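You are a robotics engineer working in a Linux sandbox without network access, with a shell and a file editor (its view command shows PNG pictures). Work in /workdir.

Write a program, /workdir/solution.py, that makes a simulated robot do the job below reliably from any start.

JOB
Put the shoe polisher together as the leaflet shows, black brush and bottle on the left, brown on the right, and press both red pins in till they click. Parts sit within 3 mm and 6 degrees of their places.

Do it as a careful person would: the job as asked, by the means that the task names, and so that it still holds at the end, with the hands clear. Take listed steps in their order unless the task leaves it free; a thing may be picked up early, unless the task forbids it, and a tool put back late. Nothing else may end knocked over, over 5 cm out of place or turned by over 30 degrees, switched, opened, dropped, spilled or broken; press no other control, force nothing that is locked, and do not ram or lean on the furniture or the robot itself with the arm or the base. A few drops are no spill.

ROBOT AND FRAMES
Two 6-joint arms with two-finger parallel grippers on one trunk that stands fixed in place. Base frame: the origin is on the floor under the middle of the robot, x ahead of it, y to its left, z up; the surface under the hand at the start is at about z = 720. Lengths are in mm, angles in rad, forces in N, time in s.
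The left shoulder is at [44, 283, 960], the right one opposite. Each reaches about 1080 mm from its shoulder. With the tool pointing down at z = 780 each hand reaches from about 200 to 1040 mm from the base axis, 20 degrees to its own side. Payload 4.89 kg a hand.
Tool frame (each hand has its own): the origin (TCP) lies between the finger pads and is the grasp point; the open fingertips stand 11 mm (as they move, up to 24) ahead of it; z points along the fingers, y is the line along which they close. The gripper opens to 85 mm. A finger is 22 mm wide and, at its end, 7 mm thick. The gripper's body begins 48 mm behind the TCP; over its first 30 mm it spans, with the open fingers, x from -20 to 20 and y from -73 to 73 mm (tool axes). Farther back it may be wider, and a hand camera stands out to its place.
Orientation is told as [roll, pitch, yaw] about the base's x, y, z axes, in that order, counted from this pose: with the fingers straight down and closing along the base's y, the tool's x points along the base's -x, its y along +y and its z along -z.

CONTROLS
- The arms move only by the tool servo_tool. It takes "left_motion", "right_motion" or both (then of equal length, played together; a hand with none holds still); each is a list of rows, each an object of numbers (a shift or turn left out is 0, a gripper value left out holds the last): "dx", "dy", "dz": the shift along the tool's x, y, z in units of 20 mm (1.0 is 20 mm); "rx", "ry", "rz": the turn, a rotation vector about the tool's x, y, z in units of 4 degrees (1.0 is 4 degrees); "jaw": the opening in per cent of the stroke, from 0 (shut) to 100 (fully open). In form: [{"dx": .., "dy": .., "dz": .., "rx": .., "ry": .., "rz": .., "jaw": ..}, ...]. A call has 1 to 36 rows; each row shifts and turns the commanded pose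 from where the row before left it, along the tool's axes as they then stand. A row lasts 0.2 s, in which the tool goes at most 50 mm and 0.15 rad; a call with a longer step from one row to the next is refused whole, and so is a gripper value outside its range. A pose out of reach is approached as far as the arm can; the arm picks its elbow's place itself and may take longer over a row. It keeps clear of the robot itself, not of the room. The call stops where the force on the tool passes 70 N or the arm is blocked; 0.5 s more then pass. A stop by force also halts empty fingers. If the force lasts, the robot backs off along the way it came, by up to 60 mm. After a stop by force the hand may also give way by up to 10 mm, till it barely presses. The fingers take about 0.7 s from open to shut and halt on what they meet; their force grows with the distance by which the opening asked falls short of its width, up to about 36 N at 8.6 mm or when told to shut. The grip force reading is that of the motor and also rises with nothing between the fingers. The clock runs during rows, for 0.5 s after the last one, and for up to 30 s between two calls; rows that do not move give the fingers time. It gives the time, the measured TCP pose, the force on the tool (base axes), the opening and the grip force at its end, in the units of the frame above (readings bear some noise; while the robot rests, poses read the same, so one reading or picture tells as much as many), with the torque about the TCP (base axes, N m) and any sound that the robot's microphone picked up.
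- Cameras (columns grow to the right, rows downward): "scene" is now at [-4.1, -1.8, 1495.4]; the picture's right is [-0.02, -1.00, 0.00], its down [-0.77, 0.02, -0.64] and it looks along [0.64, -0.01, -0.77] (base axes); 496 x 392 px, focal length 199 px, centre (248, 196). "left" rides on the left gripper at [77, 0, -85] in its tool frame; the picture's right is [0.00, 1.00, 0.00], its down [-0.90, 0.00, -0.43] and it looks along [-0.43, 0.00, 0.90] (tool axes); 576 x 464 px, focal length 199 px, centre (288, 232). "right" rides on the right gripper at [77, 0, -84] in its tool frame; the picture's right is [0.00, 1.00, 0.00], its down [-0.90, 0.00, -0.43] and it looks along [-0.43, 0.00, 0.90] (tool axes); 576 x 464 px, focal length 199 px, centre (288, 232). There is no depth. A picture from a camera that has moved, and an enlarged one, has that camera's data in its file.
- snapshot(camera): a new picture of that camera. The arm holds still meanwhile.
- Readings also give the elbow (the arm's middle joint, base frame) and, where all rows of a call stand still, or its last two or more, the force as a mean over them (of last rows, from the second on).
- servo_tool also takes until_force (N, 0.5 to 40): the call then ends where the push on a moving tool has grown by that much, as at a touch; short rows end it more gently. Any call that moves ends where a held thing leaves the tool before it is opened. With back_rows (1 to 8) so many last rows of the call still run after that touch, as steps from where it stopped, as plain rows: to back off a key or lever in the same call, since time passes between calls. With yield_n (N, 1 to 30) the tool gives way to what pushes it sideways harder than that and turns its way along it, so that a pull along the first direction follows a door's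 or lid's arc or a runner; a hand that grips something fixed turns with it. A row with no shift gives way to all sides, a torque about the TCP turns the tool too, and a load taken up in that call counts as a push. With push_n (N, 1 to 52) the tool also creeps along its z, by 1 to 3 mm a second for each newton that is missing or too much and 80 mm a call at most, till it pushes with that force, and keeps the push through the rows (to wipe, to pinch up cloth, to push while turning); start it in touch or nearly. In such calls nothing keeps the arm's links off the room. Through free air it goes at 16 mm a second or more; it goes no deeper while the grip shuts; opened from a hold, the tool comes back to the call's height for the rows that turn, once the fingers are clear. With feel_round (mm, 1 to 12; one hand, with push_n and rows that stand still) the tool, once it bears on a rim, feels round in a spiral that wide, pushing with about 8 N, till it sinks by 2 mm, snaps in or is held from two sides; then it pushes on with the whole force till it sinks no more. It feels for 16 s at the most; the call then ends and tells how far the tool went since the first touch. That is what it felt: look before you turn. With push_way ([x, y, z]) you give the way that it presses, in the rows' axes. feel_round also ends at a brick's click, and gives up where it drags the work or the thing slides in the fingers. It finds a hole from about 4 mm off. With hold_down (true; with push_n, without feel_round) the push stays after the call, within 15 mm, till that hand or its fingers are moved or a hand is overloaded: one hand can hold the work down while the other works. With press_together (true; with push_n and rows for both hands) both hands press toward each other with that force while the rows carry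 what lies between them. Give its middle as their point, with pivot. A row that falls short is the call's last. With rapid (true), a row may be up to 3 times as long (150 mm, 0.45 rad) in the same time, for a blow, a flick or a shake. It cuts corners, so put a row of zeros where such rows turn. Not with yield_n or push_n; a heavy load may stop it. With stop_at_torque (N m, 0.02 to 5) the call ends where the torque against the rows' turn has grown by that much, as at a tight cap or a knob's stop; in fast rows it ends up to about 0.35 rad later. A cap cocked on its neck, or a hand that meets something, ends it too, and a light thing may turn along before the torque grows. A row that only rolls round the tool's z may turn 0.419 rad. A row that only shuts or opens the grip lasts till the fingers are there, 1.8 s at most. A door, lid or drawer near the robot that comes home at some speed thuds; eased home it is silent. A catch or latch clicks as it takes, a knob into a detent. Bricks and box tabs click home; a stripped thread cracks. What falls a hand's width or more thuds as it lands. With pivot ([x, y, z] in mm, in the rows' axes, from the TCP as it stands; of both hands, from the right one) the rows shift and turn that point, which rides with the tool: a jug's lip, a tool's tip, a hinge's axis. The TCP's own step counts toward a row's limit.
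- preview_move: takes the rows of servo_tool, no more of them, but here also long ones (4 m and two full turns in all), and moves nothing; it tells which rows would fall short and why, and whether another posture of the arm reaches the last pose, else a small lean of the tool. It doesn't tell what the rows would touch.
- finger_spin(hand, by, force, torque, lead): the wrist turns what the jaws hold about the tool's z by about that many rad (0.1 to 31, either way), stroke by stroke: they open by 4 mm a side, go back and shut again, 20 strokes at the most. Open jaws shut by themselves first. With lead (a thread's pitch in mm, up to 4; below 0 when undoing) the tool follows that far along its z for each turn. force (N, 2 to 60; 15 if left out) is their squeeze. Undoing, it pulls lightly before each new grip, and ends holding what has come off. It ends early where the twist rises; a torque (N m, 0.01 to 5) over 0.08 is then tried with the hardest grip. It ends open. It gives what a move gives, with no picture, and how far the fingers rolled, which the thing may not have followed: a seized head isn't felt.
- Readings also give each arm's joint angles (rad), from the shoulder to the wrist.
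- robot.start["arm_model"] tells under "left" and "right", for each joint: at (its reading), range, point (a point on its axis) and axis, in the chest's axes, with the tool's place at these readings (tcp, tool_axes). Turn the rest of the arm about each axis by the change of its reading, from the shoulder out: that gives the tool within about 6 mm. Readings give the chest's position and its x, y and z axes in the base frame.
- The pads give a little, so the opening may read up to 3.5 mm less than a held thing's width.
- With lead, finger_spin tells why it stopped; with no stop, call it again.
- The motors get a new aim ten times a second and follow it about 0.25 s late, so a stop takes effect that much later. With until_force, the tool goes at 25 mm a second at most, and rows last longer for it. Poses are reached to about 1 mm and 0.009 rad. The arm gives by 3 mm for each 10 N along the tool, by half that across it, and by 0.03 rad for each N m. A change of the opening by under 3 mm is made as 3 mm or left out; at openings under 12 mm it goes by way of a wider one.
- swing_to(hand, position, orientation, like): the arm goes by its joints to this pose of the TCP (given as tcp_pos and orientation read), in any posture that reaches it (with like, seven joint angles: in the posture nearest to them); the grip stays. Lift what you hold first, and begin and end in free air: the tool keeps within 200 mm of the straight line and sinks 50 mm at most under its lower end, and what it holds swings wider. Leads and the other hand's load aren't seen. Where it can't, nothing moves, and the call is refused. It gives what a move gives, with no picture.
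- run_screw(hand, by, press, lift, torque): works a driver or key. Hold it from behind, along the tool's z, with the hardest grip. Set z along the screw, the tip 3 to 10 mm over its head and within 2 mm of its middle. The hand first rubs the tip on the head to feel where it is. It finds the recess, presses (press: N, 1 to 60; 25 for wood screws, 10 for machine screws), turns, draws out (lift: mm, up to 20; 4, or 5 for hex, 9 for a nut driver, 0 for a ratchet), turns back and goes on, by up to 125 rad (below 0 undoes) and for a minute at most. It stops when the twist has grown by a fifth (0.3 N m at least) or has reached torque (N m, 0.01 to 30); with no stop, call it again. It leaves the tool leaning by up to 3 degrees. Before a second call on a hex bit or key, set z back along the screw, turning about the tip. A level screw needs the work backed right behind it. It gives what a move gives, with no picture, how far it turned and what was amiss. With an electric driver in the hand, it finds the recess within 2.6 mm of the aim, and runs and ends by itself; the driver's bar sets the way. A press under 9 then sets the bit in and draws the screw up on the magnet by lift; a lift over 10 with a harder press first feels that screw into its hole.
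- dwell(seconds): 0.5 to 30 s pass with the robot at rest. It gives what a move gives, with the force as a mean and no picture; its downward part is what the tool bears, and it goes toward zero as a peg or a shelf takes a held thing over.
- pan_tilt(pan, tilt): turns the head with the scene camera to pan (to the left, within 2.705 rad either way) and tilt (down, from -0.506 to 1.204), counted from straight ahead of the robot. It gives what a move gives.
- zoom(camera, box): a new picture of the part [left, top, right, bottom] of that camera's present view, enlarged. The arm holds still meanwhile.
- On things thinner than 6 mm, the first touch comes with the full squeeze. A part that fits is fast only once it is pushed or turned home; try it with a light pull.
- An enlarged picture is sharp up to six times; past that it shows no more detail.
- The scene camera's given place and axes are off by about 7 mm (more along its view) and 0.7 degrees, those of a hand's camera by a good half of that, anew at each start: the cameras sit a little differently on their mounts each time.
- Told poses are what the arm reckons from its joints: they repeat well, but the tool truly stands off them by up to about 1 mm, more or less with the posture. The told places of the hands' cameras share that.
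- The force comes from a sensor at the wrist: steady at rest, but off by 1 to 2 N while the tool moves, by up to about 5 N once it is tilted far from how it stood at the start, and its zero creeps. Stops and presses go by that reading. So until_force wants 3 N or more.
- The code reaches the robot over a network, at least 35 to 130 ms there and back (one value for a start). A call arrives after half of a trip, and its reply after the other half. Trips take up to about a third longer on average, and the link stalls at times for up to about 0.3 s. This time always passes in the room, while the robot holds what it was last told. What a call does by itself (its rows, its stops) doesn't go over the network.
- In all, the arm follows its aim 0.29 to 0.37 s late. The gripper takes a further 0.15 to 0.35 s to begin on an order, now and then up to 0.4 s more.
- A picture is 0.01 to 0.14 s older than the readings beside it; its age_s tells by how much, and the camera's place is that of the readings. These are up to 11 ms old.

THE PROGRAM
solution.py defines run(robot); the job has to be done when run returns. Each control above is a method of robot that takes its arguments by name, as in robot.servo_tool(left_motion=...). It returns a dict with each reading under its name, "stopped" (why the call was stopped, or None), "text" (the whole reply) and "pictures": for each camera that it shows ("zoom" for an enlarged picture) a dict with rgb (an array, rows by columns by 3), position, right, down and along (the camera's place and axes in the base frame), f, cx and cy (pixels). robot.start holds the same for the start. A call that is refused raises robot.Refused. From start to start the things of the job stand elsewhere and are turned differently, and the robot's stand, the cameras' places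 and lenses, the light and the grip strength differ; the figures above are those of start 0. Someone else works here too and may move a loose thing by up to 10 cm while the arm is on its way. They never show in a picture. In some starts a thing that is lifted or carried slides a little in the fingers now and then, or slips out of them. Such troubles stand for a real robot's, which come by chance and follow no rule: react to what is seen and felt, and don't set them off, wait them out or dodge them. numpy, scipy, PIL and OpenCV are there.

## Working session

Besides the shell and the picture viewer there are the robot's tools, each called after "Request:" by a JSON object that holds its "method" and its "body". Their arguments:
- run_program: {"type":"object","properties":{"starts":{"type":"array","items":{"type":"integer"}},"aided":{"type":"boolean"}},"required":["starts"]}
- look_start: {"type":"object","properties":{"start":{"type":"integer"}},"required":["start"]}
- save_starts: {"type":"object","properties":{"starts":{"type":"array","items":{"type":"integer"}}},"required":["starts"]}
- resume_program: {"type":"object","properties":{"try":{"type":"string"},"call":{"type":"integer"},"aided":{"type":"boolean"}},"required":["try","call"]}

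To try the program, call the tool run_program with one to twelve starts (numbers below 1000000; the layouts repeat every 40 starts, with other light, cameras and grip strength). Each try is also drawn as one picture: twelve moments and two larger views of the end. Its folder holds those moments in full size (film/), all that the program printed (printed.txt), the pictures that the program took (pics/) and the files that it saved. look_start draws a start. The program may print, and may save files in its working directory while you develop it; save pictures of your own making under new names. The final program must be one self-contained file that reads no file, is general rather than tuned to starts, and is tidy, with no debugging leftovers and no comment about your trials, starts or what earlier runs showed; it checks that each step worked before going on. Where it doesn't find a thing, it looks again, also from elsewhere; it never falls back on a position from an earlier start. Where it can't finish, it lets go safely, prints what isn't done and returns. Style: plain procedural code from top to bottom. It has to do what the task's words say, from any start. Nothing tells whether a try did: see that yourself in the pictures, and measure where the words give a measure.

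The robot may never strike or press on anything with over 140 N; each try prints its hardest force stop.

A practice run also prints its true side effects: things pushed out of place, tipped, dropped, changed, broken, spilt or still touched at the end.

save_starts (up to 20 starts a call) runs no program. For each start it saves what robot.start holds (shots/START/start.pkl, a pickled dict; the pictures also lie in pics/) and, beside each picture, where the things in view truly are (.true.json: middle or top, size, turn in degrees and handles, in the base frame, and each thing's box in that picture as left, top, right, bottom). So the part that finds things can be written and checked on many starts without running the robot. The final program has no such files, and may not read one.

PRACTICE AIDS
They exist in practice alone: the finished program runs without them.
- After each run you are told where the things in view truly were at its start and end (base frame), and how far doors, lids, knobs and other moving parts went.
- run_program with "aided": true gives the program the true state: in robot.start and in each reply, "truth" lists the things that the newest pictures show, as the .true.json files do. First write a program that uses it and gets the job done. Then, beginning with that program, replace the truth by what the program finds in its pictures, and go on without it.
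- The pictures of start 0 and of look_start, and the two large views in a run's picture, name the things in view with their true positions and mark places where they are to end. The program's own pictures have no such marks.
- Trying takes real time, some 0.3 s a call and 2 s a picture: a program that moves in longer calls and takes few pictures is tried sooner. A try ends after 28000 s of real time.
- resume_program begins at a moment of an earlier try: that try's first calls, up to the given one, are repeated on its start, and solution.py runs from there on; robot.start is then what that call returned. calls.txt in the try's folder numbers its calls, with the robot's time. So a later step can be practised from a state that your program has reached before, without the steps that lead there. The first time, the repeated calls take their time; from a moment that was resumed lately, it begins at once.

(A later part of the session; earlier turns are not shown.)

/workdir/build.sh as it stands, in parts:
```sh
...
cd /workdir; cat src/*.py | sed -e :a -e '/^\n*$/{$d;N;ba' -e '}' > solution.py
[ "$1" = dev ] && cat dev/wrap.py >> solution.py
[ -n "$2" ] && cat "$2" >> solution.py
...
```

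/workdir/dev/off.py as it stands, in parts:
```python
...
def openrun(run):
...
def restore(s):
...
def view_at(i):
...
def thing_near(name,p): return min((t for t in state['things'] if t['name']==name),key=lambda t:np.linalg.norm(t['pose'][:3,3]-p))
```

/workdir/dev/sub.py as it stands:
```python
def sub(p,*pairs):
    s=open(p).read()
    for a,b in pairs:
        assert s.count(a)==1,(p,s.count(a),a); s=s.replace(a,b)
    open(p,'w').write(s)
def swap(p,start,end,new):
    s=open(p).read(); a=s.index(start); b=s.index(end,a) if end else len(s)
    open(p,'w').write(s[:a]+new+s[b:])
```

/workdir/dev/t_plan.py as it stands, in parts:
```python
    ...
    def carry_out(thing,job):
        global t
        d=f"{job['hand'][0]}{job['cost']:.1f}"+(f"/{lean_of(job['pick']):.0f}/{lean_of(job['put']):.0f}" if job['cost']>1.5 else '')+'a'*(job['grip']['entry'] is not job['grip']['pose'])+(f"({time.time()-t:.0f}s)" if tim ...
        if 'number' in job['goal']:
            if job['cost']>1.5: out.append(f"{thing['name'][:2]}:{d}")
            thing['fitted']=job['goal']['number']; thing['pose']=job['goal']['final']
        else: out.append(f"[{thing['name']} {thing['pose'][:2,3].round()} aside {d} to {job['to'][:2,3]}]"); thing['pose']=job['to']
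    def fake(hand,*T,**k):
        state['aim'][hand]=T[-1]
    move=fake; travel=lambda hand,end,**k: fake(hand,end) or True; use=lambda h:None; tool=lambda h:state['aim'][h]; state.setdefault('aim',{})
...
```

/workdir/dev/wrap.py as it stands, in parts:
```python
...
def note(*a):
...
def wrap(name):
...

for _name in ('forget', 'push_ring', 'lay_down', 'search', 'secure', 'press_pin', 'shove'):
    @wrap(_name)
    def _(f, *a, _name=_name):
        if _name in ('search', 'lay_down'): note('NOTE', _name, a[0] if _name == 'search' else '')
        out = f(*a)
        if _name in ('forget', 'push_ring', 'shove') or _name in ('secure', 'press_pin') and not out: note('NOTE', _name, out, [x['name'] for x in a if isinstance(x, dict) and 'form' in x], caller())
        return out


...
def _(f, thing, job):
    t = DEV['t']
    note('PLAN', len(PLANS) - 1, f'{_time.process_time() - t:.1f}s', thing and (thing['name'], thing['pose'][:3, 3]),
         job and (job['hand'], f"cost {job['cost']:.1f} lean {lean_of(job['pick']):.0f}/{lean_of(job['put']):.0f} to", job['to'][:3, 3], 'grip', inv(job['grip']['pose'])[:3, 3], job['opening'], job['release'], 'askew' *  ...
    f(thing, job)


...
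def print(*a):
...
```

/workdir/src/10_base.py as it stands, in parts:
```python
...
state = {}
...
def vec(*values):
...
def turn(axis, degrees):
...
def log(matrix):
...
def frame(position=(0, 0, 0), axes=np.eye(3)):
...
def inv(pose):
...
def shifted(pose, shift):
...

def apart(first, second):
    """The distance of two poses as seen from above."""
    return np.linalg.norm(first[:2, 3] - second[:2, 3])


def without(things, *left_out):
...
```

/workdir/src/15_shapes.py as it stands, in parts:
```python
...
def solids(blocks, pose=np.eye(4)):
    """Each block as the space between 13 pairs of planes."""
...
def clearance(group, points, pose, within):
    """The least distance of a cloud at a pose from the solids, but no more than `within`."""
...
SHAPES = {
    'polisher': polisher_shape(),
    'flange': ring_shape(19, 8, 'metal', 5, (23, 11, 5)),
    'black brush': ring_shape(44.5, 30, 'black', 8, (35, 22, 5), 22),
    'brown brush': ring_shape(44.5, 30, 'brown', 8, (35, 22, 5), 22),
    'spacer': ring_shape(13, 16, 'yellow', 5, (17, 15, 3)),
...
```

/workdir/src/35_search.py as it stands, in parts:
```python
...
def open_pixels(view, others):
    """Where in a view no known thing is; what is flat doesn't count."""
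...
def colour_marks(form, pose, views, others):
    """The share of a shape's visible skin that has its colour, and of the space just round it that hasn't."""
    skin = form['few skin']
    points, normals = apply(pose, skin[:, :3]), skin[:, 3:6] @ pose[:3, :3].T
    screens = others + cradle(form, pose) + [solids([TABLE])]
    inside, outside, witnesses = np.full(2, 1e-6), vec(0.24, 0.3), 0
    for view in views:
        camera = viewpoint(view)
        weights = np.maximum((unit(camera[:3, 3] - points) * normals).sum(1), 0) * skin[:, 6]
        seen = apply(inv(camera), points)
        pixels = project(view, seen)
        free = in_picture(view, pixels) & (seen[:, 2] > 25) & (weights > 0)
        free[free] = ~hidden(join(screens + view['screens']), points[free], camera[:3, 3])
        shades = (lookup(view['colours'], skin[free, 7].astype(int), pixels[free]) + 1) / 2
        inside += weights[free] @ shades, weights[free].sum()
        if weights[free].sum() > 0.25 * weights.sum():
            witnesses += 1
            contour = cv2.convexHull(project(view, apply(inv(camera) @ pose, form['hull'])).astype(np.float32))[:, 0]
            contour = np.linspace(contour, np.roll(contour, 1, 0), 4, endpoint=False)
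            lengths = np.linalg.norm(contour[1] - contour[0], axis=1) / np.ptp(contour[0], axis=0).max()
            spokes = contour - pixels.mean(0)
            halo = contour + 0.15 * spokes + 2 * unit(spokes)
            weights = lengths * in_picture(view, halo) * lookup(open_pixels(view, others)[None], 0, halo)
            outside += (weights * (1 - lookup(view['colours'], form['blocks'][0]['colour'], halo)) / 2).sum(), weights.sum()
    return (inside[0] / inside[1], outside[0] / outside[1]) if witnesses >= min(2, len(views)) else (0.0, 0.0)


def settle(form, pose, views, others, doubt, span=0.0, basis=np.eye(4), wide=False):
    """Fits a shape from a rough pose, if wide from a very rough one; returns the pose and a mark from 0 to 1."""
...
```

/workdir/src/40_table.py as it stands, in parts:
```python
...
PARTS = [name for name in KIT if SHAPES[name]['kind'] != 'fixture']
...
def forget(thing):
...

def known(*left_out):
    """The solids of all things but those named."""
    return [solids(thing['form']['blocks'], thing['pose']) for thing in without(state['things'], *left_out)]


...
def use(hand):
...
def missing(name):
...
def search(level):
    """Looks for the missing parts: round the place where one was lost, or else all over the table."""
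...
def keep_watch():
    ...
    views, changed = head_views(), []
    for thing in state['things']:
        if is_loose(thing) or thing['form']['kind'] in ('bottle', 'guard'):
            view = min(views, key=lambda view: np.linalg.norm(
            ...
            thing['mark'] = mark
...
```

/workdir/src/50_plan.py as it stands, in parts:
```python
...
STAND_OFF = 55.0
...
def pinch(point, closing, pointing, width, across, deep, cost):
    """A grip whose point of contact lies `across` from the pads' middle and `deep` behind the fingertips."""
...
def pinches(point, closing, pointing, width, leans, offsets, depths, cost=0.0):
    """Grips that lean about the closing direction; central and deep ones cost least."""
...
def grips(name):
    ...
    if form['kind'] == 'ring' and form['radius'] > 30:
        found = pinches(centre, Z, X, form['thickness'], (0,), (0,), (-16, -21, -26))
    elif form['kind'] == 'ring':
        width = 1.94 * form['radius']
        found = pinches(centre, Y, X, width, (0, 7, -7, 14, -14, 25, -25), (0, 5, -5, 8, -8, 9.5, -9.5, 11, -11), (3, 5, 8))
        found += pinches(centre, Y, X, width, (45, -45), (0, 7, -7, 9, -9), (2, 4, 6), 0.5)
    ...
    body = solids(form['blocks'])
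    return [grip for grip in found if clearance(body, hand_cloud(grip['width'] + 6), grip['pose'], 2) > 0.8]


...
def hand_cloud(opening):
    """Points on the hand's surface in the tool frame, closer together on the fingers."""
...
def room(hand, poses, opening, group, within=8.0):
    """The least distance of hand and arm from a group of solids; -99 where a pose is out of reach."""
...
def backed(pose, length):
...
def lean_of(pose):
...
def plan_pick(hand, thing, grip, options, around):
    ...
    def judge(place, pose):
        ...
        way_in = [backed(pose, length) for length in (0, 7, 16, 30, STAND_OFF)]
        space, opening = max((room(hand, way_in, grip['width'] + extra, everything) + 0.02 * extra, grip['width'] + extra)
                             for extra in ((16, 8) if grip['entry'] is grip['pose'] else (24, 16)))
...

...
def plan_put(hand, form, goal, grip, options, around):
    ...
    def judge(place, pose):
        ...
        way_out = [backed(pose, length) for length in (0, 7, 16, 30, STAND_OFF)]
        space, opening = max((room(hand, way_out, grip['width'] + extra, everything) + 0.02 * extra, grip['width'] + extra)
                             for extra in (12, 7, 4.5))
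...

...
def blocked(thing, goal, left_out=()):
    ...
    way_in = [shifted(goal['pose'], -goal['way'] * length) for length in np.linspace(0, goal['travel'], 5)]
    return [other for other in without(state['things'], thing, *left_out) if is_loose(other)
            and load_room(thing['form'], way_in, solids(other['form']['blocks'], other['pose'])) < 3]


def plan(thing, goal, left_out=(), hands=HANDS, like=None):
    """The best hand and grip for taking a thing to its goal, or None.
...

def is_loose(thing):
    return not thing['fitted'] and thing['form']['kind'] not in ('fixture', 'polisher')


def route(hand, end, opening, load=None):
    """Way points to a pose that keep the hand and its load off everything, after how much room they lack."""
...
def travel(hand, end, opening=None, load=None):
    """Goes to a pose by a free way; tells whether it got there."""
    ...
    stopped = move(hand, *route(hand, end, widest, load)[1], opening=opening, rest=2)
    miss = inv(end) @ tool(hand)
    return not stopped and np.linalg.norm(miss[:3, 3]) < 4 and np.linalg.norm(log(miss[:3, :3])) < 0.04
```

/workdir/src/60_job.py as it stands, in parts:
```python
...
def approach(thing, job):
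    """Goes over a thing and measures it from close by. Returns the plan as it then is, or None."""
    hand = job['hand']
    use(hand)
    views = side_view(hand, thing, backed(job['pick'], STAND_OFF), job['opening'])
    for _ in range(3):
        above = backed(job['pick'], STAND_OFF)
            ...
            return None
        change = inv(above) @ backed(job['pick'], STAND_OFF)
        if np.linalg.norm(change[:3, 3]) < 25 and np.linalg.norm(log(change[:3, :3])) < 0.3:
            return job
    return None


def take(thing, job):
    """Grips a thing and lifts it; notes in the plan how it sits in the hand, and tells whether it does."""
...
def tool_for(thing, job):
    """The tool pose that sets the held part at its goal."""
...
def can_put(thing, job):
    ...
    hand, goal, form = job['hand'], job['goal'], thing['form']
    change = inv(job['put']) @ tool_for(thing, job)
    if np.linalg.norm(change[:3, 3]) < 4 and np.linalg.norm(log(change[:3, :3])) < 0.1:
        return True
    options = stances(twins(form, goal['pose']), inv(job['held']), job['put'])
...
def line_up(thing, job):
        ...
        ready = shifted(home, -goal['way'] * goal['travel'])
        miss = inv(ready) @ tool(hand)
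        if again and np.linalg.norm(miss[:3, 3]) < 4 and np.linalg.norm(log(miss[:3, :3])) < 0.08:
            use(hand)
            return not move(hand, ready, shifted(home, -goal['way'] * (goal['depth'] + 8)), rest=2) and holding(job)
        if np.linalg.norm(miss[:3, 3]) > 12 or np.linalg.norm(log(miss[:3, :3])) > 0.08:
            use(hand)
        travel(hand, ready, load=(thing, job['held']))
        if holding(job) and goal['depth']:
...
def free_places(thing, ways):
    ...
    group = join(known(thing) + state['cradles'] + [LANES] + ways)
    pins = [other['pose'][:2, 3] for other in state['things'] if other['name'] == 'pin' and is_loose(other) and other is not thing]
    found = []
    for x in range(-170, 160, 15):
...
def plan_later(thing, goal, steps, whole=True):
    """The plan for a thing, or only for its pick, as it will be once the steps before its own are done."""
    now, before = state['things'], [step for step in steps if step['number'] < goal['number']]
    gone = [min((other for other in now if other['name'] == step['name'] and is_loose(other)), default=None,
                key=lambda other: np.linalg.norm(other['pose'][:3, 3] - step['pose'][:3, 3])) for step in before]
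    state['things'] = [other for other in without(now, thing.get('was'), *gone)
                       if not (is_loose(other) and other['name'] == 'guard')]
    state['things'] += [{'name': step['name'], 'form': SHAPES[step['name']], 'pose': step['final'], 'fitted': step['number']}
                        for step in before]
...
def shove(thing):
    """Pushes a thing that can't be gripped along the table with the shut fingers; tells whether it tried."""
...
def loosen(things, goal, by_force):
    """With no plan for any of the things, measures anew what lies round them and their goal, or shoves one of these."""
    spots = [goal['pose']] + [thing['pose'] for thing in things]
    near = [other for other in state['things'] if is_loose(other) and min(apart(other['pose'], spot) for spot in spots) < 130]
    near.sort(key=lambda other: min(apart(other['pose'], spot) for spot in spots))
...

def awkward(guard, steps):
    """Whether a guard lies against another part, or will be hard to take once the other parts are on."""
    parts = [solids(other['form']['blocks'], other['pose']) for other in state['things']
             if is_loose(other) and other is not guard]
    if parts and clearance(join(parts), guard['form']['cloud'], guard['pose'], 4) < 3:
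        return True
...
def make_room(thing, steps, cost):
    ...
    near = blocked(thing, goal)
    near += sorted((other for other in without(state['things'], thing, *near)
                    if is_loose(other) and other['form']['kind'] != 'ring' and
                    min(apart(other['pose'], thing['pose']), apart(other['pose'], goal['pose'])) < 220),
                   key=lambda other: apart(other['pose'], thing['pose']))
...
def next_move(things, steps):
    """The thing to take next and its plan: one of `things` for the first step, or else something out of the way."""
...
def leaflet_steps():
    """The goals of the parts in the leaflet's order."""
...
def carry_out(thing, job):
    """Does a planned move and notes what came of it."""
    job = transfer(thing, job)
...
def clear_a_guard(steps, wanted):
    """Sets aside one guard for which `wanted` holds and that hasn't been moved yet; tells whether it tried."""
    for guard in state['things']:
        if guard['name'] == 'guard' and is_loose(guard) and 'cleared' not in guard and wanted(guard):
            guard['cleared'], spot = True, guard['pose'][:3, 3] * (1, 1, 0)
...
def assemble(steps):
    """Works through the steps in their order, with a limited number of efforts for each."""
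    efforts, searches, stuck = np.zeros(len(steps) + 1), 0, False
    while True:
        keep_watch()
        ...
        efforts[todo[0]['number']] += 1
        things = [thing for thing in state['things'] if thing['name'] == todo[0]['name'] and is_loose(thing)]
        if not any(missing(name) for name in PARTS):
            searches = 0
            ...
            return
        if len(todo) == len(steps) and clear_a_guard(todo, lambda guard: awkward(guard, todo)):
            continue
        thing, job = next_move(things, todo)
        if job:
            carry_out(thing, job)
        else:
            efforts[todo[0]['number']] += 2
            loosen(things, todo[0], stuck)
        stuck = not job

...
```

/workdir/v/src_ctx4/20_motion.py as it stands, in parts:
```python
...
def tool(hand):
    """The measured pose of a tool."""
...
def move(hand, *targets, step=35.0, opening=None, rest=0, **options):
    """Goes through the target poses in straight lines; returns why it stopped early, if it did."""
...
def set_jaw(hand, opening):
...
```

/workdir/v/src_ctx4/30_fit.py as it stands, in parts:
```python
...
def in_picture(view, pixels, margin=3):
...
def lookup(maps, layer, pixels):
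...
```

```bash
cd /workdir; dev/tr.sh 020_start18 all 541 582 260 | grep -v -E "look [0-9]" | cut -c1-250; dev/tr.sh 020_start15 all 366 376 330 | grep -v -E "look [0-9]"
```

```text
[541 1102.2] watch 18 gu82 gu71 bl68 br70
[541 1102.2] PLAN 18 0.1s ('guard', ([-139.9, -238.7, 6.7])) ('right', 'cost 1.5 lean 45/20 to', ([38., -116., 74.]), 'grip', ([-31.8, 0 , 66.9]), 52, 48, '')
[542 1106.7] r travel<side_view<approach 17 rows jaw52 p [-205.2 -379.7 101.9] miss [-0.5 -0.4 -0.3] F [1.1, -0.3, -0.6] gap 52.1 
[544 1108.5] r travel<approach 5 rows jaw52 p [-139.5 -347.7 70.5] miss [0.2 -0.2 0.4] F [0.5, -0.3, -0.8] gap 52.1 
[545 1108.5] confirm guard [198, 199] True mark 0.85 [-139.9 -240.6 6.7] moved [0. -1.9 0 ] axis [0. -90. 43.] (T-E [-0.1 1.6 0.3] tilt 65)
[546 1109.6] r take<carry_out 1 rows jaw52 p [-139.4 -334.9 57.7] miss [0.1 -0.5 0.3] F [0.6, -0.5, -1.1] gap 52.1 
[547 1111.4] r take<carry_out 5 rows until=6 p [-139.2 -316.3 38.2] miss [0.5 -0.7 0.1] F [1.0, -0.6, -0.9] gap 52.1 
[548 1112.9] r take<carry_out 4 rows until=6 p [-139. -311.2 32.3] miss [0.8 -1.2 -0.1] F [0.5, -0.5, -0.6] gap 52.1 
[549 1115.0] r set_jaw<take 5 rows jaw0 p [-139.1 -310.6 32.4] miss [0.5 0.1 0 ] F [0.7, -0.4, -0.7] gap 35.9 
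[550 1116.9] r take<carry_out 6 rows until=20 p [-139.6 -310. 62.4] miss [0 0.6 0 ] F [0.7, -0.2, -1.9] gap 35.9 
[551 1122.8] r travel<line_up<bring_home 26 rows p [30.1 -115.8 181.6] miss [-0.4 0.2 0.4] F [0.2, -0.4, -0.2] gap 35.9 
[552 1128.8] l travel<go_to_see<peek 26 rows jaw85 p [97. -18.5 191.2] miss [-3.5 -1.4 -2.9] F [-0.2, 0.1, 1.3] gap 85.3 
[553 1128.8] held guard change [2. 1.4 0.9] [0.4 0.7 -0.9] (T-E [0.3 -0.6 0.8] tilt 1)
[554 1134.8] l travel<park<use 26 rows p [-245.7 721. 372.3] miss [4.6 1.4 2. ] F [1.5, -0.2, 1.0] gap 85.3 
[555 1136.3] r line_up<bring_home 4 rows p [31.5 -116.7 173.8] miss [-0.3 0.7 0.5] F [0.0, -0.3, -0.2] gap 35.9 
[556 1138.3] r push_home<bring_home 11 rows until=10.0 p [31.8 -116.6 164. ] miss [0 0.7 18.7] F [0.5, -0.1, 1.5] gap 35.9 row 7
[557 1151.5] r bring_home<carry_out 2 rows push_=10.0 feel_=4 p [33.8 -112.4 139.1] miss [1.9 4.9 -24.9] F [0.3, 0.1, 1.2] gap 35.9 the right tool went since the first touch: [1.7, 4.4, -24.7] | row 2: it sank and bears again, or is held from two sid
[557 1151.5] r push_home<bring_home 0 rows until=10.0 p [33.8 -112.4 139.1] miss [] F [0.3, 0.1, 1.2] gap 35.9 the right tool went since the first touch: [1.7, 4.4, -24.7] | row 2: it sank and bears again, or is held from two sides; the commanded pos
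[558 1157.6] l travel<go_to_see<peek 27 rows jaw85 p [101.1 -11.9 148.5] miss [-2.9 -0.1 -3.2] F [-0.2, 0.0, 1.7] gap 85.3 
[559 1157.6] held guard change [-4.6 0.6 -3.2] [-0.8 -5.1 0.1] (T-E [2.1 -0.9 2.4] tilt 10)
[560 1163.9] l travel<park<use 27 rows p [-247.3 720.7 373. ] miss [3. 1.1 2.7] F [1.3, -1.0, 0.8] gap 85.3 
[561 1165.8] r bring_home<carry_out 6 rows p [33.8 -112.2 181.1] miss [0.1 0.1 -0.2] F [-0.3, -0.3, -0.9] gap 35.9 
[562 1167.1] r travel<line_up<bring_home 3 rows p [32.7 -117.4 180.5] miss [-0.2 -0.2 0 ] F [0.4, 0.0, -0.8] gap 35.9 
[563 1173.0] l travel<go_to_see<peek 26 rows jaw85 p [97.5 -18.4 192.6] miss [-2.9 -1. -1. ] F [-0.4, 0.0, 1.6] gap 85.3 
[565 1173.0] held guard change [-1.2 -1. -3.3] [0.8 -3.7 0.6] (T-E [-0.1 0.4 -0.6] tilt 4)
[566 1179.6] l travel<park<use 26 rows p [-250.3 719.3 371.3] miss [0. -0.3 1. ] F [1.5, -0.7, 0.8] gap 85.3 
[567 1181.1] r line_up<bring_home 4 rows p [35.2 -117.2 170.2] miss [0. 0.3 -0.1] F [-0.4, -0.2, 0.1] gap 35.9 
[568 1184.1] r push_home<bring_home 11 rows until=10.0 p [34.6 -117. 146.6] miss [-0.6 0.5 4.3] F [-0.2, -0.5, 1.8] gap 35.9 row 11
[569 1190.3] l travel<go_to_see<peek 27 rows jaw85 p [99.9 -17.3 161.4] miss [-0.4 -0.3 -0.5] F [-0.1, -0.2, 1.6] gap 85.3 
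[571 1190.3] held guard change [-0.2 0.5 0.2] [-0.4 0.2 -0.2] (T-E [0.3 -0.7 -0.1] tilt 0)
[572 1197.1] l travel<park<use 27 rows p [-251.1 718.8 370.3] miss [-0.8 -0.8 0 ] F [1.2, -0.7, 0.6] gap 85.3 
[573 1198.8] r set_jaw<let_go 3 rows jaw48 p [34.6 -117.2 146.7] miss [-0.6 0.3 0.1] F [0.1, -0.3, 0.7] gap 48.1 
[574 1200.1] r let_go<carry_out 3 rows p [44.4 -118. 163.8] miss [-0.1 -0.3 -0.5] F [-0.5, 0.1, 0.4] gap 48.1 
[575 1201.4] r let_go<carry_out 3 rows p [61. -117.9 194.7] miss [0. 0.1 -0.4] F [-0.2, 0.3, 0.2] gap 48.1 
[577 1205.7] r travel<go_to_see<peek 17 rows jaw85 p [44.1 -229.4 162.2] miss [0.2 0.1 -0.2] F [0.4, 0.2, -0.5] gap 85.3 
[578 1205.7] confirm guard [206, 207] True mark 0.87 [36. -115.5 73.3] moved [-1.7 -0.2 -1.8] axis [-4. 0 100.] (T-E [0. -0.5 0.7] tilt 3)
[579 1209.7] r travel<park<head_views 16 rows p [-249.9 -479.8 370.3] miss [-0.3 0.6 0.1] F [0.4, 0.3, -0.3] gap 85.3 
[582 1209.7] watch 19 gu83 gu74 bl68 br67
[582 1209.7] NOTE memory 525 MB cpu 131
[366 763.5] l travel<line_up<bring_home 23 rows p [-11. 185.9 126.5] miss [0.1 0.1 1.2] F [1.2, -0.2, 2.1] gap 13.6 
[367 769.4] r travel<go_to_see<peek 25 rows jaw85 p [-103.5 111.5 184. ] miss [-3.5 1.9 3.1] F [0.0, 0.1, -0.5] gap 85.2 
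[368 769.4] held pin change [-1. -0.8 -0.2] [0.4 2.6 0 ] (T-E [0.5 -1. 0.1] tilt 3)
[369 775.4] r travel<park<use 25 rows p [-298.2 -629.6 369.1] miss [3.2 -0.8 -2.6] F [0.0, 0.2, -0.2] gap 85.2 
[370 776.9] l line_up<bring_home 4 rows p [-10.3 187. 115.8] miss [0.6 0 0.3] F [1.3, -0.4, 1.6] gap 13.6 
[371 778.8] l push_home<bring_home 9 rows until=6 p [-10.3 186.9 106.3] miss [0.5 -0.1 11.8] F [1.6, -0.4, 3.0] gap 13.6 row 7
[372 786.1] l bring_home<carry_out 2 rows push_=6 feel_=2.5 p [-10.4 184.8 95.8] miss [0.4 -2.2 -10.5] F [1.3, 0.0, 2.2] gap 13.6 the left tool went since the first touch: [0.0, -2.5, -10.4] | row 2: it sank and bears again, or is held from two sides; the commanded pose is now the measured one
[373 787.1] l push_home<bring_home 1 rows until=6 p [-10.6 185.1 95.2] miss [-0.2 0.3 1.4] F [0.6, -0.1, 5.0] gap 13.6 
[374 793.2] r travel<go_to_see<peek 26 rows jaw85 p [-231.6 166.6 146.5] miss [-3.3 1.4 2.3] F [-1.1, -0.5, -0.9] gap 85.2 
[375 793.2] held pin change [-0.6 0.2 -0.1] [0 1.3 -0.1] (T-E [0.1 0.8 1.1] tilt 5)
[376 799.4] r travel<park<use 26 rows p [-300.6 -629.4 369.8] miss [0.8 -0.6 -1.9] F [0.0, 0.7, 0.1] gap 85.2 
```

```bash
cd /workdir; export OMP_NUM_THREADS=1; cat > v/e.py <<'E'
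import sys; sys.path.insert(0,'dev')
from sub import *
sub('src/50_plan.py',("""    miss = inv(end) @ tool(hand)
    return not stopped and np.linalg.norm(miss[:3, 3]) < 4 and np.linalg.norm(log(miss[:3, :3])) < 0.04
""","""    if not stopped and close(end, tool(hand), 15, 0.1) and not close(end, tool(hand), 2.5, 0.02):
        stopped = move(hand, end, rest=1)
    return not stopped and close(end, tool(hand), 4, 0.04)
"""))
sub('src/10_base.py',('''def apart(first, second):''','''def close(first, second, length, angle):
    """Whether two poses differ by less than a length and an angle."""
    change = inv(first) @ second
    return np.linalg.norm(change[:3, 3]) < length and np.linalg.norm(log(change[:3, :3])) < angle


def apart(first, second):'''))
sub('src/60_job.py',("""        change = inv(above) @ backed(job['pick'], STAND_OFF)
        if np.linalg.norm(change[:3, 3]) < 25 and np.linalg.norm(log(change[:3, :3])) < 0.3:
""","""        if close(above, backed(job['pick'], STAND_OFF), 25, 0.3):
"""),("""    change = inv(job['put']) @ tool_for(thing, job)
    if np.linalg.norm(change[:3, 3]) < 4 and np.linalg.norm(log(change[:3, :3])) < 0.1:
""","""    if close(job['put'], tool_for(thing, job), 4, 0.1):
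"""),("""        miss = inv(ready) @ tool(hand)
        if again and np.linalg.norm(miss[:3, 3]) < 4 and np.linalg.norm(log(miss[:3, :3])) < 0.08:
            use(hand)
""","""        use(hand)
        if again and close(ready, tool(hand), 4, 0.08):
"""),("""        if np.linalg.norm(miss[:3, 3]) > 12 or np.linalg.norm(log(miss[:3, :3])) > 0.08:
            use(hand)
""",""),
('''def awkward(guard, steps):''','''def second_opinion(things):
    """Searches the table for the real parts, in case those that can't be taken are only look-alikes."""
    name = things[0]['name']
    for thing in things:
        thing['name'] = 'look-alike'
    search(1)
    for thing in things:
        if missing(name):
            thing['name'] = name
        else:
            forget(thing)


def awkward(guard, steps):'''),
("""        if len(todo) == len(steps) and clear_a_guard""","""        if efforts[todo[0]['number']] % 7 == 0:
            second_opinion(things)
            continue
        if len(todo) == len(steps) and clear_a_guard"""),
("""            efforts[todo[0]['number']] += 2
""",""))
sub('src/35_search.py',("""            weights = lengths * in_picture(view, halo) * lookup(open_pixels(view, others)[None], 0, halo)
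""","""            weights = lengths * in_picture(view, halo) * lookup(open_pixels(view, neighbours)[None], 0, halo)
"""),("""    inside, outside, witnesses = np.full""","""    neighbours = [group for group in others if group['size'].max() < SHAPES['leaflet']['size'] - 20]
    inside, outside, witnesses = np.full"""))
E
python3 v/e.py; cat > v/t.py <<'E'
exec(open('/workdir/dev/off.py').read())
print(SHAPES['leaflet']['size'],solids(SHAPES['polisher']['blocks'])['size'].max())
R=openrun('020_start16')
for ids in ((111,112),(137,138),(142,143),(162,163)):
    restore(R['pics'][ids[1]+1]['state']); f=thing_near('flange',vec(197,0,10)); V=[view_at(i) for i in ids]
    print(colour_marks(f['form'],f['pose'],V,known(f)),settle(f['form'],f['pose'],V,known(f),(1,1,1,1,1,1))[1])
E
python3 v/t.py; cat dev/t_survey.py
```

```text
259.2373429890069 192.5123372669918
(np.float64(0.9909518325904092), np.float64(0.5014649674481727)) 0.37000937846460563
(np.float64(0.7917105270996772), np.float64(0.46948755444640894)) 0.4159252333434697
(np.float64(0.7564418414625014), np.float64(0.48565350594449563)) 0.4229492843836695
(np.float64(0.6532075609666647), np.float64(0.4976596626708155)) 0.4242711730322307
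exec(open('/workdir/dev/off.py').read())
cv2.setNumThreads(1)
CAL=pickle.load(open('/workdir/dev/cal.pkl','rb')); ims=[]; verbose='-v' in sys.argv
for s in [int(a) for a in sys.argv[1:] if a[0]!='-']:
    L=load(s); M=true_machine(L); state.update(base=CAL[s][0],mount=CAL[s][1]); t=time.time()
    T={(NAME.get(t['name']),tuple(t['centre'])):t for p in L for t in p['truth']}
    state['base']['scene']=frame((700,0,729)); state['mount']['scene']=np.eye(4)
    S=views_of(L,['scene']); R=seek(SHAPES['polisher'],S,[],(-300,-350),(300,350))
    if not R: print(s,'no polisher'); continue
    state['base']['scene']=state['base']['scene']@R[0][0]
    print(s,'polisher',round(R[0][1],2),state['base']['scene'][:3,3]-M,np.degrees(log(R[0][0][:3,:3])))
    V=views_of(L,['wide']); others=[solids(SHAPES['polisher']['blocks'])]; items=[]; out=''
    for n,c in (('leaflet',2),('guard',2),('buff',2),('black brush',1),('brown brush',1),('black bottle',1),('brown bottle',1),('spacer',2),('pin',2),('flange',4),('post',2),('stand',2)):
        state['trace']=[]
        R=seek(SHAPES[n],V+(S if n=='leaflet' else []),others,*{'leaflet':((200,-600),(450,400)),'guard':((-215,-560),(260,520)),'pin':((-215,-560),(235,520))}.get(n,((-180,-440),(165,440))),c); out+=f' |{n[:7]}'+('' if len(R)==c else ' MISSING')
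        if verbose: print(n,*state['trace'],sep='\n   ')
        for pose,mark in R:
            c=apply(pose,Z*-10 if n=='pin' else Z*0); tt=[(np.linalg.norm(vec(*k[1])-M-c),v['tilt']) for k,v in T.items() if k[0]==n] 
            e,tilt=min(tt) if tt else (0,0); ti=degrees_between(pose[:3,2],Z)
            out+=f" {mark:.2f}"+(f"(e{e:.0f} t{ti:.0f}/{tilt} {pose[:3,3].round()})" if e>3 or (tt and abs(abs(ti-90)-abs(tilt-90))>6) or n=='leaflet' else '')
            others.append(solids(SHAPES[n]['blocks'],pose)); items.append((SHAPES[n],pose))
    print(out,f'{time.time()-t:.0f}s')
    ims+=[overlay(v,items) for v in V]
montage(ims[:6],'/workdir/v/a.png',3,1)
```

```bash
cd /workdir; export OMP_NUM_THREADS=1; cat > v/e.py <<'E'
import sys; sys.path.insert(0,'dev')
from sub import *
sub('src/60_job.py',("""        if efforts[todo[0]['number']] % 7 == 0:
            second_opinion(things)
            continue
""",""),("""        thing, job = next_move(things, todo)
        if job:
            carry_out(thing, job)
        else:
            loosen(things, todo[0], stuck)
        stuck = not job
""","""        thing, job = next_move(things, todo)
        if not job:
            loosen(things, todo[0], stuck > 0)
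        stuck = 0 if job and carry_out(thing, job) else stuck + 1
        if stuck % 4 == 3:
            second_opinion(todo[0]['name'])
"""),("0, False\n    while","0, 0\n    while"),
("""def second_opinion(things):""","def second_opinion(name):"),
("""    name = things[0]['name']
    for thing in things:
        thing['name'] = 'look""","""    things = loose(name)
    for thing in things:
        thing['name'] = 'look"""),
("""        things = [thing for thing in state['things'] if thing['name'] == todo[0]['name'] and is_loose(thing)]
""","""        things = loose(todo[0]['name'])
"""),
('''    """Does a planned move and notes what came of it."""''','''    """Does a planned move and notes what came of it; tells whether the thing was left at the plan's goal."""'''),
("""        forget(thing)
    thing['mark'] = 0.0
""","""        forget(thing)
    thing['mark'] = 0.0
    return bool(job)
"""),
("""    pins = [other['pose'][:2, 3] for other in state['things'] if other['name'] == 'pin' and is_loose(other) and other is not thing]
""","""    pins = [pin['pose'][:2, 3] for pin in without(loose('pin'), thing)]
"""),
("""    gone = [min((other for other in now if other['name'] == step['name'] and is_loose(other)), default=None,
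                key=lambda other: np.linalg.norm(other['pose'][:3, 3] - step['pose'][:3, 3])) for step in before]
    state['things'] = [other for other in without(now, thing.get('was'), *gone)
                       if not (is_loose(other) and other['name'] == 'guard')]
""","""    gone = [min(loose(step['name']), default=None, key=lambda other: apart(other['pose'], step['pose'])) for step in before]
    state['things'] = without(now, thing.get('was'), *gone, *loose('guard'))
"""),
("""    parts = [solids(other['form']['blocks'], other['pose']) for other in state['things']
             if is_loose(other) and other is not guard]
""","""    parts = [solids(other['form']['blocks'], other['pose']) for other in without(loose(*PARTS), guard)]
"""),
("""    near = [other for other in state['things'] if is_loose(other) and min(""","""    near = [other for other in loose(*PARTS) if min("""),
("""    near += sorted((other for other in without(state['things'], thing, *near)
                    if is_loose(other) and other['form']['kind'] != 'ring' and
""","""    near += sorted((other for other in without(loose(*PARTS), thing, *near) if other['form']['kind'] != 'ring' and
"""),
("""    for guard in state['things']:
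        if guard['name'] == 'guard' and is_loose(guard) and 'cleared'""","""    for guard in loose('guard'):
        if 'cleared'"""))
sub('src/50_plan.py',("""def is_loose(thing):
    return not thing['fitted'] and thing['form']['kind'] not in ('fixture', 'polisher')


""",""),("""    return [other for other in without(state['things'], thing, *left_out) if is_loose(other)
            and load_room""","""    return [other for other in without(loose(*PARTS), thing, *left_out)
            if load_room"""))
sub('src/40_table.py',('''def known(*left_out):''','''def loose(*names):
    return [thing for thing in state['things'] if thing['name'] in names and not thing['fitted']]


def known(*left_out):'''),("        if is_loose(thing) or thing['form']['kind'] in ('bottle', 'guard'):","        if thing['name'] in PARTS and (not thing['fitted'] or thing['form']['kind'] in ('bottle', 'guard')):"))
sub('dev/wrap.py',("""job['grip']['pose'])))
    f(thing, job)""","""job['grip']['pose'])))
    return f(thing, job)"""),("'press_pin', 'shove'):\n    @wrap","'press_pin', 'shove', 'second_opinion'):\n    @wrap"),("if _name in ('search', 'lay_down'): note","if _name in ('search', 'lay_down', 'second_opinion'): note"))
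sub('dev/t_plan.py',("thing['pose']=job['to']\n","thing['pose']=job['to']\n        return True\n"))
open('dev/off.py','a').write("def is_loose(t): return not t['fitted'] and t['name'] in PARTS\n")
E
python3 v/e.py; grep -n is_loose src/*; cat dev/resume.py; timeout 200 python3 dev/t_plan.py 019_start10:2
```

```text
"""resume.py RUN PLAN [extra.py]: builds solution.py so that it goes on from that plan of that run; prints the call number."""
import sys, pickle, glob, base64, zlib, subprocess
d=glob.glob(f'/workdir/runs/{sys.argv[1]}*/')[0]
L=pickle.load(open(d+'log.pkl','rb'))
s=L['pics'][int(sys.argv[2][1:])]['state'] if sys.argv[2][0]=='p' else L['plans'][int(sys.argv[2])]
blob=base64.b64encode(zlib.compress(pickle.dumps(s))).decode()
open('/workdir/v/resume_part.py','w').write(f'''
import base64, zlib
def resumed(robot):
    s = pickle.loads(zlib.decompress(base64.b64decode("{blob}")))
    state.clear(); state['misses'] = 0; state.update(s); state.update(robot=robot, reply=robot.start, heard='')
    state['things'] = [dict({{'mark': 0.0}}, **t, form=SHAPES[t['name']]) for t in s['things']]
    DEV['calls'] = s['calls']
    if s['M'] is not None: DEV['M'] = s['M']
    go()
def go():
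    assemble(leaflet_steps()); print('left:', [s['name'] for s in still_to_do(leaflet_steps())])
MAIN = resumed
'''+(open(sys.argv[3]).read() if len(sys.argv)>3 else ''))
subprocess.run(['/workdir/build.sh','dev','/workdir/v/resume_part.py']); print(d,'call',s['calls'])
019_start10:2 x699: <brown brush [  94. -334.]> <buff [  95. -402.]> <guard [  62. -253.]> <flange [ -15. -290.]> <spacer [ -15. -390.]> <guard [  87. -253.]> pi:l2.5/48/45 pi:r3.0/38/55 [guard [140. 270.] aside l0.6 to [-140.  240.]] gu:l1.6/45/20 gu:r2.0/54/10  LEFT [] 36s
```

```bash
cd /workdir; export OMP_NUM_THREADS=1; cat > v/e.py <<'E'
import sys; sys.path.insert(0,'dev')
from sub import *
sub('src/50_plan.py',("""        found = pinches(centre, Z, X, form['thickness'], (0,), (0,), (-16, -21, -26))
""","""        found = pinches(centre, Z, X, form['thickness'], (0,), (0,), (-16, -21, -26))
        chord = vec(np.sqrt(form['radius'] ** 2 - 40.3 ** 2), 0, 18.5 - form['thickness'] / 2)
        found += [pinch(chord, Y, turn(Y, lean) @ -Z, 80, 11, 0, 3.0) for lean in (35, 45)]
"""),("""    return [grip for grip in found if clearance(body, hand_cloud(grip['width'] + 6), grip['pose'], 2) > 0.8]
""","""    return [grip for grip in found if clearance(body, hand_cloud(wider(grip, 6)), grip['pose'], 2) > 0.8]


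def wider(grip, extra):
    return min(grip['width'] + extra, 85)
"""),("""max((room(hand, way_in, grip['width'] + extra, everything) + 0.02 * extra, grip['width'] + extra)""","""max((room(hand, way_in, wider(grip, extra), everything) + 0.02 * extra, wider(grip, extra))"""),
("""max((room(hand, way_out, grip['width'] + extra, everything) + 0.02 * extra, grip['width'] + extra)""","""max((room(hand, way_out, wider(grip, extra), everything) + 0.02 * extra, wider(grip, extra))"""))
E
python3 v/e.py; cat > v/t.py <<'E'
exec(open('/workdir/dev/off.py').read())
R=openrun('020_start10'); restore(R['plans'][4]); steps=leaflet_steps()
for t in state['things']: print(t['name'],t['pose'][:3,3]) if is_loose(t) else 0
for n,k,p in (('buff',7,(-110,-270)),('brown brush',3,(-125,-40))):
    print(len(grips(n)))
    t=thing_near(n,vec(0,-400,0)); t['pose']=frame((*p,t['form']['thickness']/2))
    thing_near('guard',vec(0,-250,0))['pose'][0,3]+=10
    j=plan_later(t,steps[k],steps); print(j and (j['hand'],j['cost'],lean_of(j['pick']),lean_of(j['put']),j['opening'],j['release']))
E
python3 v/t.py; cat > v/x.py <<'E'
def near(name,p): return min(loose(name),key=lambda t:np.linalg.norm(t['pose'][:2,3]-p))
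def tip(thing,spot):
    job=plan(thing,None); job=approach(thing,job); hand=job['hand']
    if not take(thing,job): return note('NOTE tip: no take')
    axes=turn(X,40)@tool(hand)[:3,:3]
    place=frame((*spot,60),axes@job['held'][:3,:3]); pose=place@inv(job['held'])
    travel(hand,pose,load=(thing,job['held'])); move(hand,shifted(pose,-30*Z),step=3,until_force=4)
    set_jaw(hand,job['grip']['width']+14); move(hand,backed(state['aim'][hand],70),step=6); move(hand,shifted(state['aim'][hand],40*Z))
    thing['pose']=place; forget(thing); search(0)
def go():
    for n,p in (('guard',(60,-250)),('pin',(-126,-360))):
        t=near(n,p); note('NOTE before',t['pose'][:3,3]); shove(t)
    tip(near('brown brush',(0,0)),(-125,-10))
    tip(near('buff',(95,-400)),(-125,110))
    assemble(leaflet_steps()[:8])
E
python3 dev/resume.py 020_start10 4 v/x.py
```

```text
guard [  61.54 -253.11    7.46]
guard [139.77 270.62   3.32]
buff [ 95.   402.11  41.9 ]
buff [  95.08 -402.05   41.84]
brown brush [  94.25 -334.23   45.03]
black bottle [-51.   248.14  37.67]
brown bottle [-156.1  -149.32   37.48]
spacer [-15.1  390.21  12.51]
spacer [ -14.99 -389.18   12.08]
pin [-152.23  357.71    7.2 ]
pin [-126.04 -359.51    6.82]
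flange [-15.17 340.12  18.05]
flange [ -15.06 -289.95   18.53]
8
('right', np.float64(4.993886932768356), np.float64(45.0), np.float64(45.00000000000001), 85, 85)
8
('right', np.float64(4.9701385759195755), np.float64(45.00000000000001), np.float64(45.00000000000001), 85, 85)
2197 solution.py
/workdir/runs/020_start10/ call 148
```

Request:
{"method": "resume_program", "body": {"try": "020_start10", "call": 148, "aided": true}}

```text
start 10: the program ran to its end; ended at 749 s after 202 calls; force stops 0; side effects: none; picture: runs/021_start10/film.png
truly, at the start (base frame, mm): metal flange middle [685.0, 370.0, 747.0], turned 0.0 degrees; black brush wheel middle [795.0, 415.0, 772.0], turned 1.0 degrees; yellow spacer middle [685.0, 470.0, 742.0], turned 180.0 degrees; felt buff middle [795.0, 482.0, 771.0], turned 1.0 degrees; metal flange middle [685.0, 420.0, 747.0], turned 0.0 degrees; green splash guard middle [841.0, 351.0, 731.0], turned 110.0 degrees; black cream bottle middle [649.0, 328.0, 766.0], turned 168.0 degrees; metal flange middle [685.0, -210.0, 747.0], turned 0.0 degrees; brown brush wheel middle [795.0, -255.0, 772.0], turned -6.0 degrees; yellow spacer middle [685.0, -310.0, 742.0], turned 180.0 degrees; felt buff middle [795.0, -322.0, 771.0], turned 1.0 degrees; metal flange middle [685.0, -260.0, 747.0], turned 0.0 degrees; green splash guard middle [762.0, -174.0, 736.0], turned 0.0 degrees; brown cream bottle middle [663.0, -163.0, 766.0], turned -8.0 degrees; red locking pin middle [550.0, 447.0, 736.0], turned -10.0 degrees; red locking pin middle [574.0, -289.0, 736.0], turned -1.0 degrees
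truly, at the end (base frame, mm): metal flange middle [700.0, 158.0, 795.0], turned 0.0 degrees; black brush wheel middle [700.0, 177.0, 795.0], turned 0.0 degrees; yellow spacer middle [700.0, 200.0, 795.0], turned 180.0 degrees; felt buff middle [700.0, 219.0, 795.0], turned 0.0 degrees; metal flange middle [685.0, 420.0, 747.0], turned 0.0 degrees; green splash guard middle [841.0, 351.0, 731.0], turned 110.0 degrees; black cream bottle middle [649.0, 328.0, 766.0], turned 168.0 degrees; metal flange middle [685.0, -210.0, 747.0], turned 0.0 degrees; brown brush wheel middle [700.0, -17.0, 794.0], turned 0.0 degrees; yellow spacer middle [700.0, -40.0, 795.0], turned 0.0 degrees; felt buff middle [700.0, -59.0, 795.0], turned 0.0 degrees; metal flange middle [700.0, 2.0, 795.0], turned -180.0 degrees; green splash guard middle [782.0, -174.0, 736.0], turned 0.0 degrees; brown cream bottle middle [544.0, -69.0, 766.0], turned -9.0 degrees; red locking pin middle [550.0, 447.0, 736.0], turned -10.0 degrees; red locking pin middle [548.0, -254.0, 736.0], turned 34.0 degrees
```

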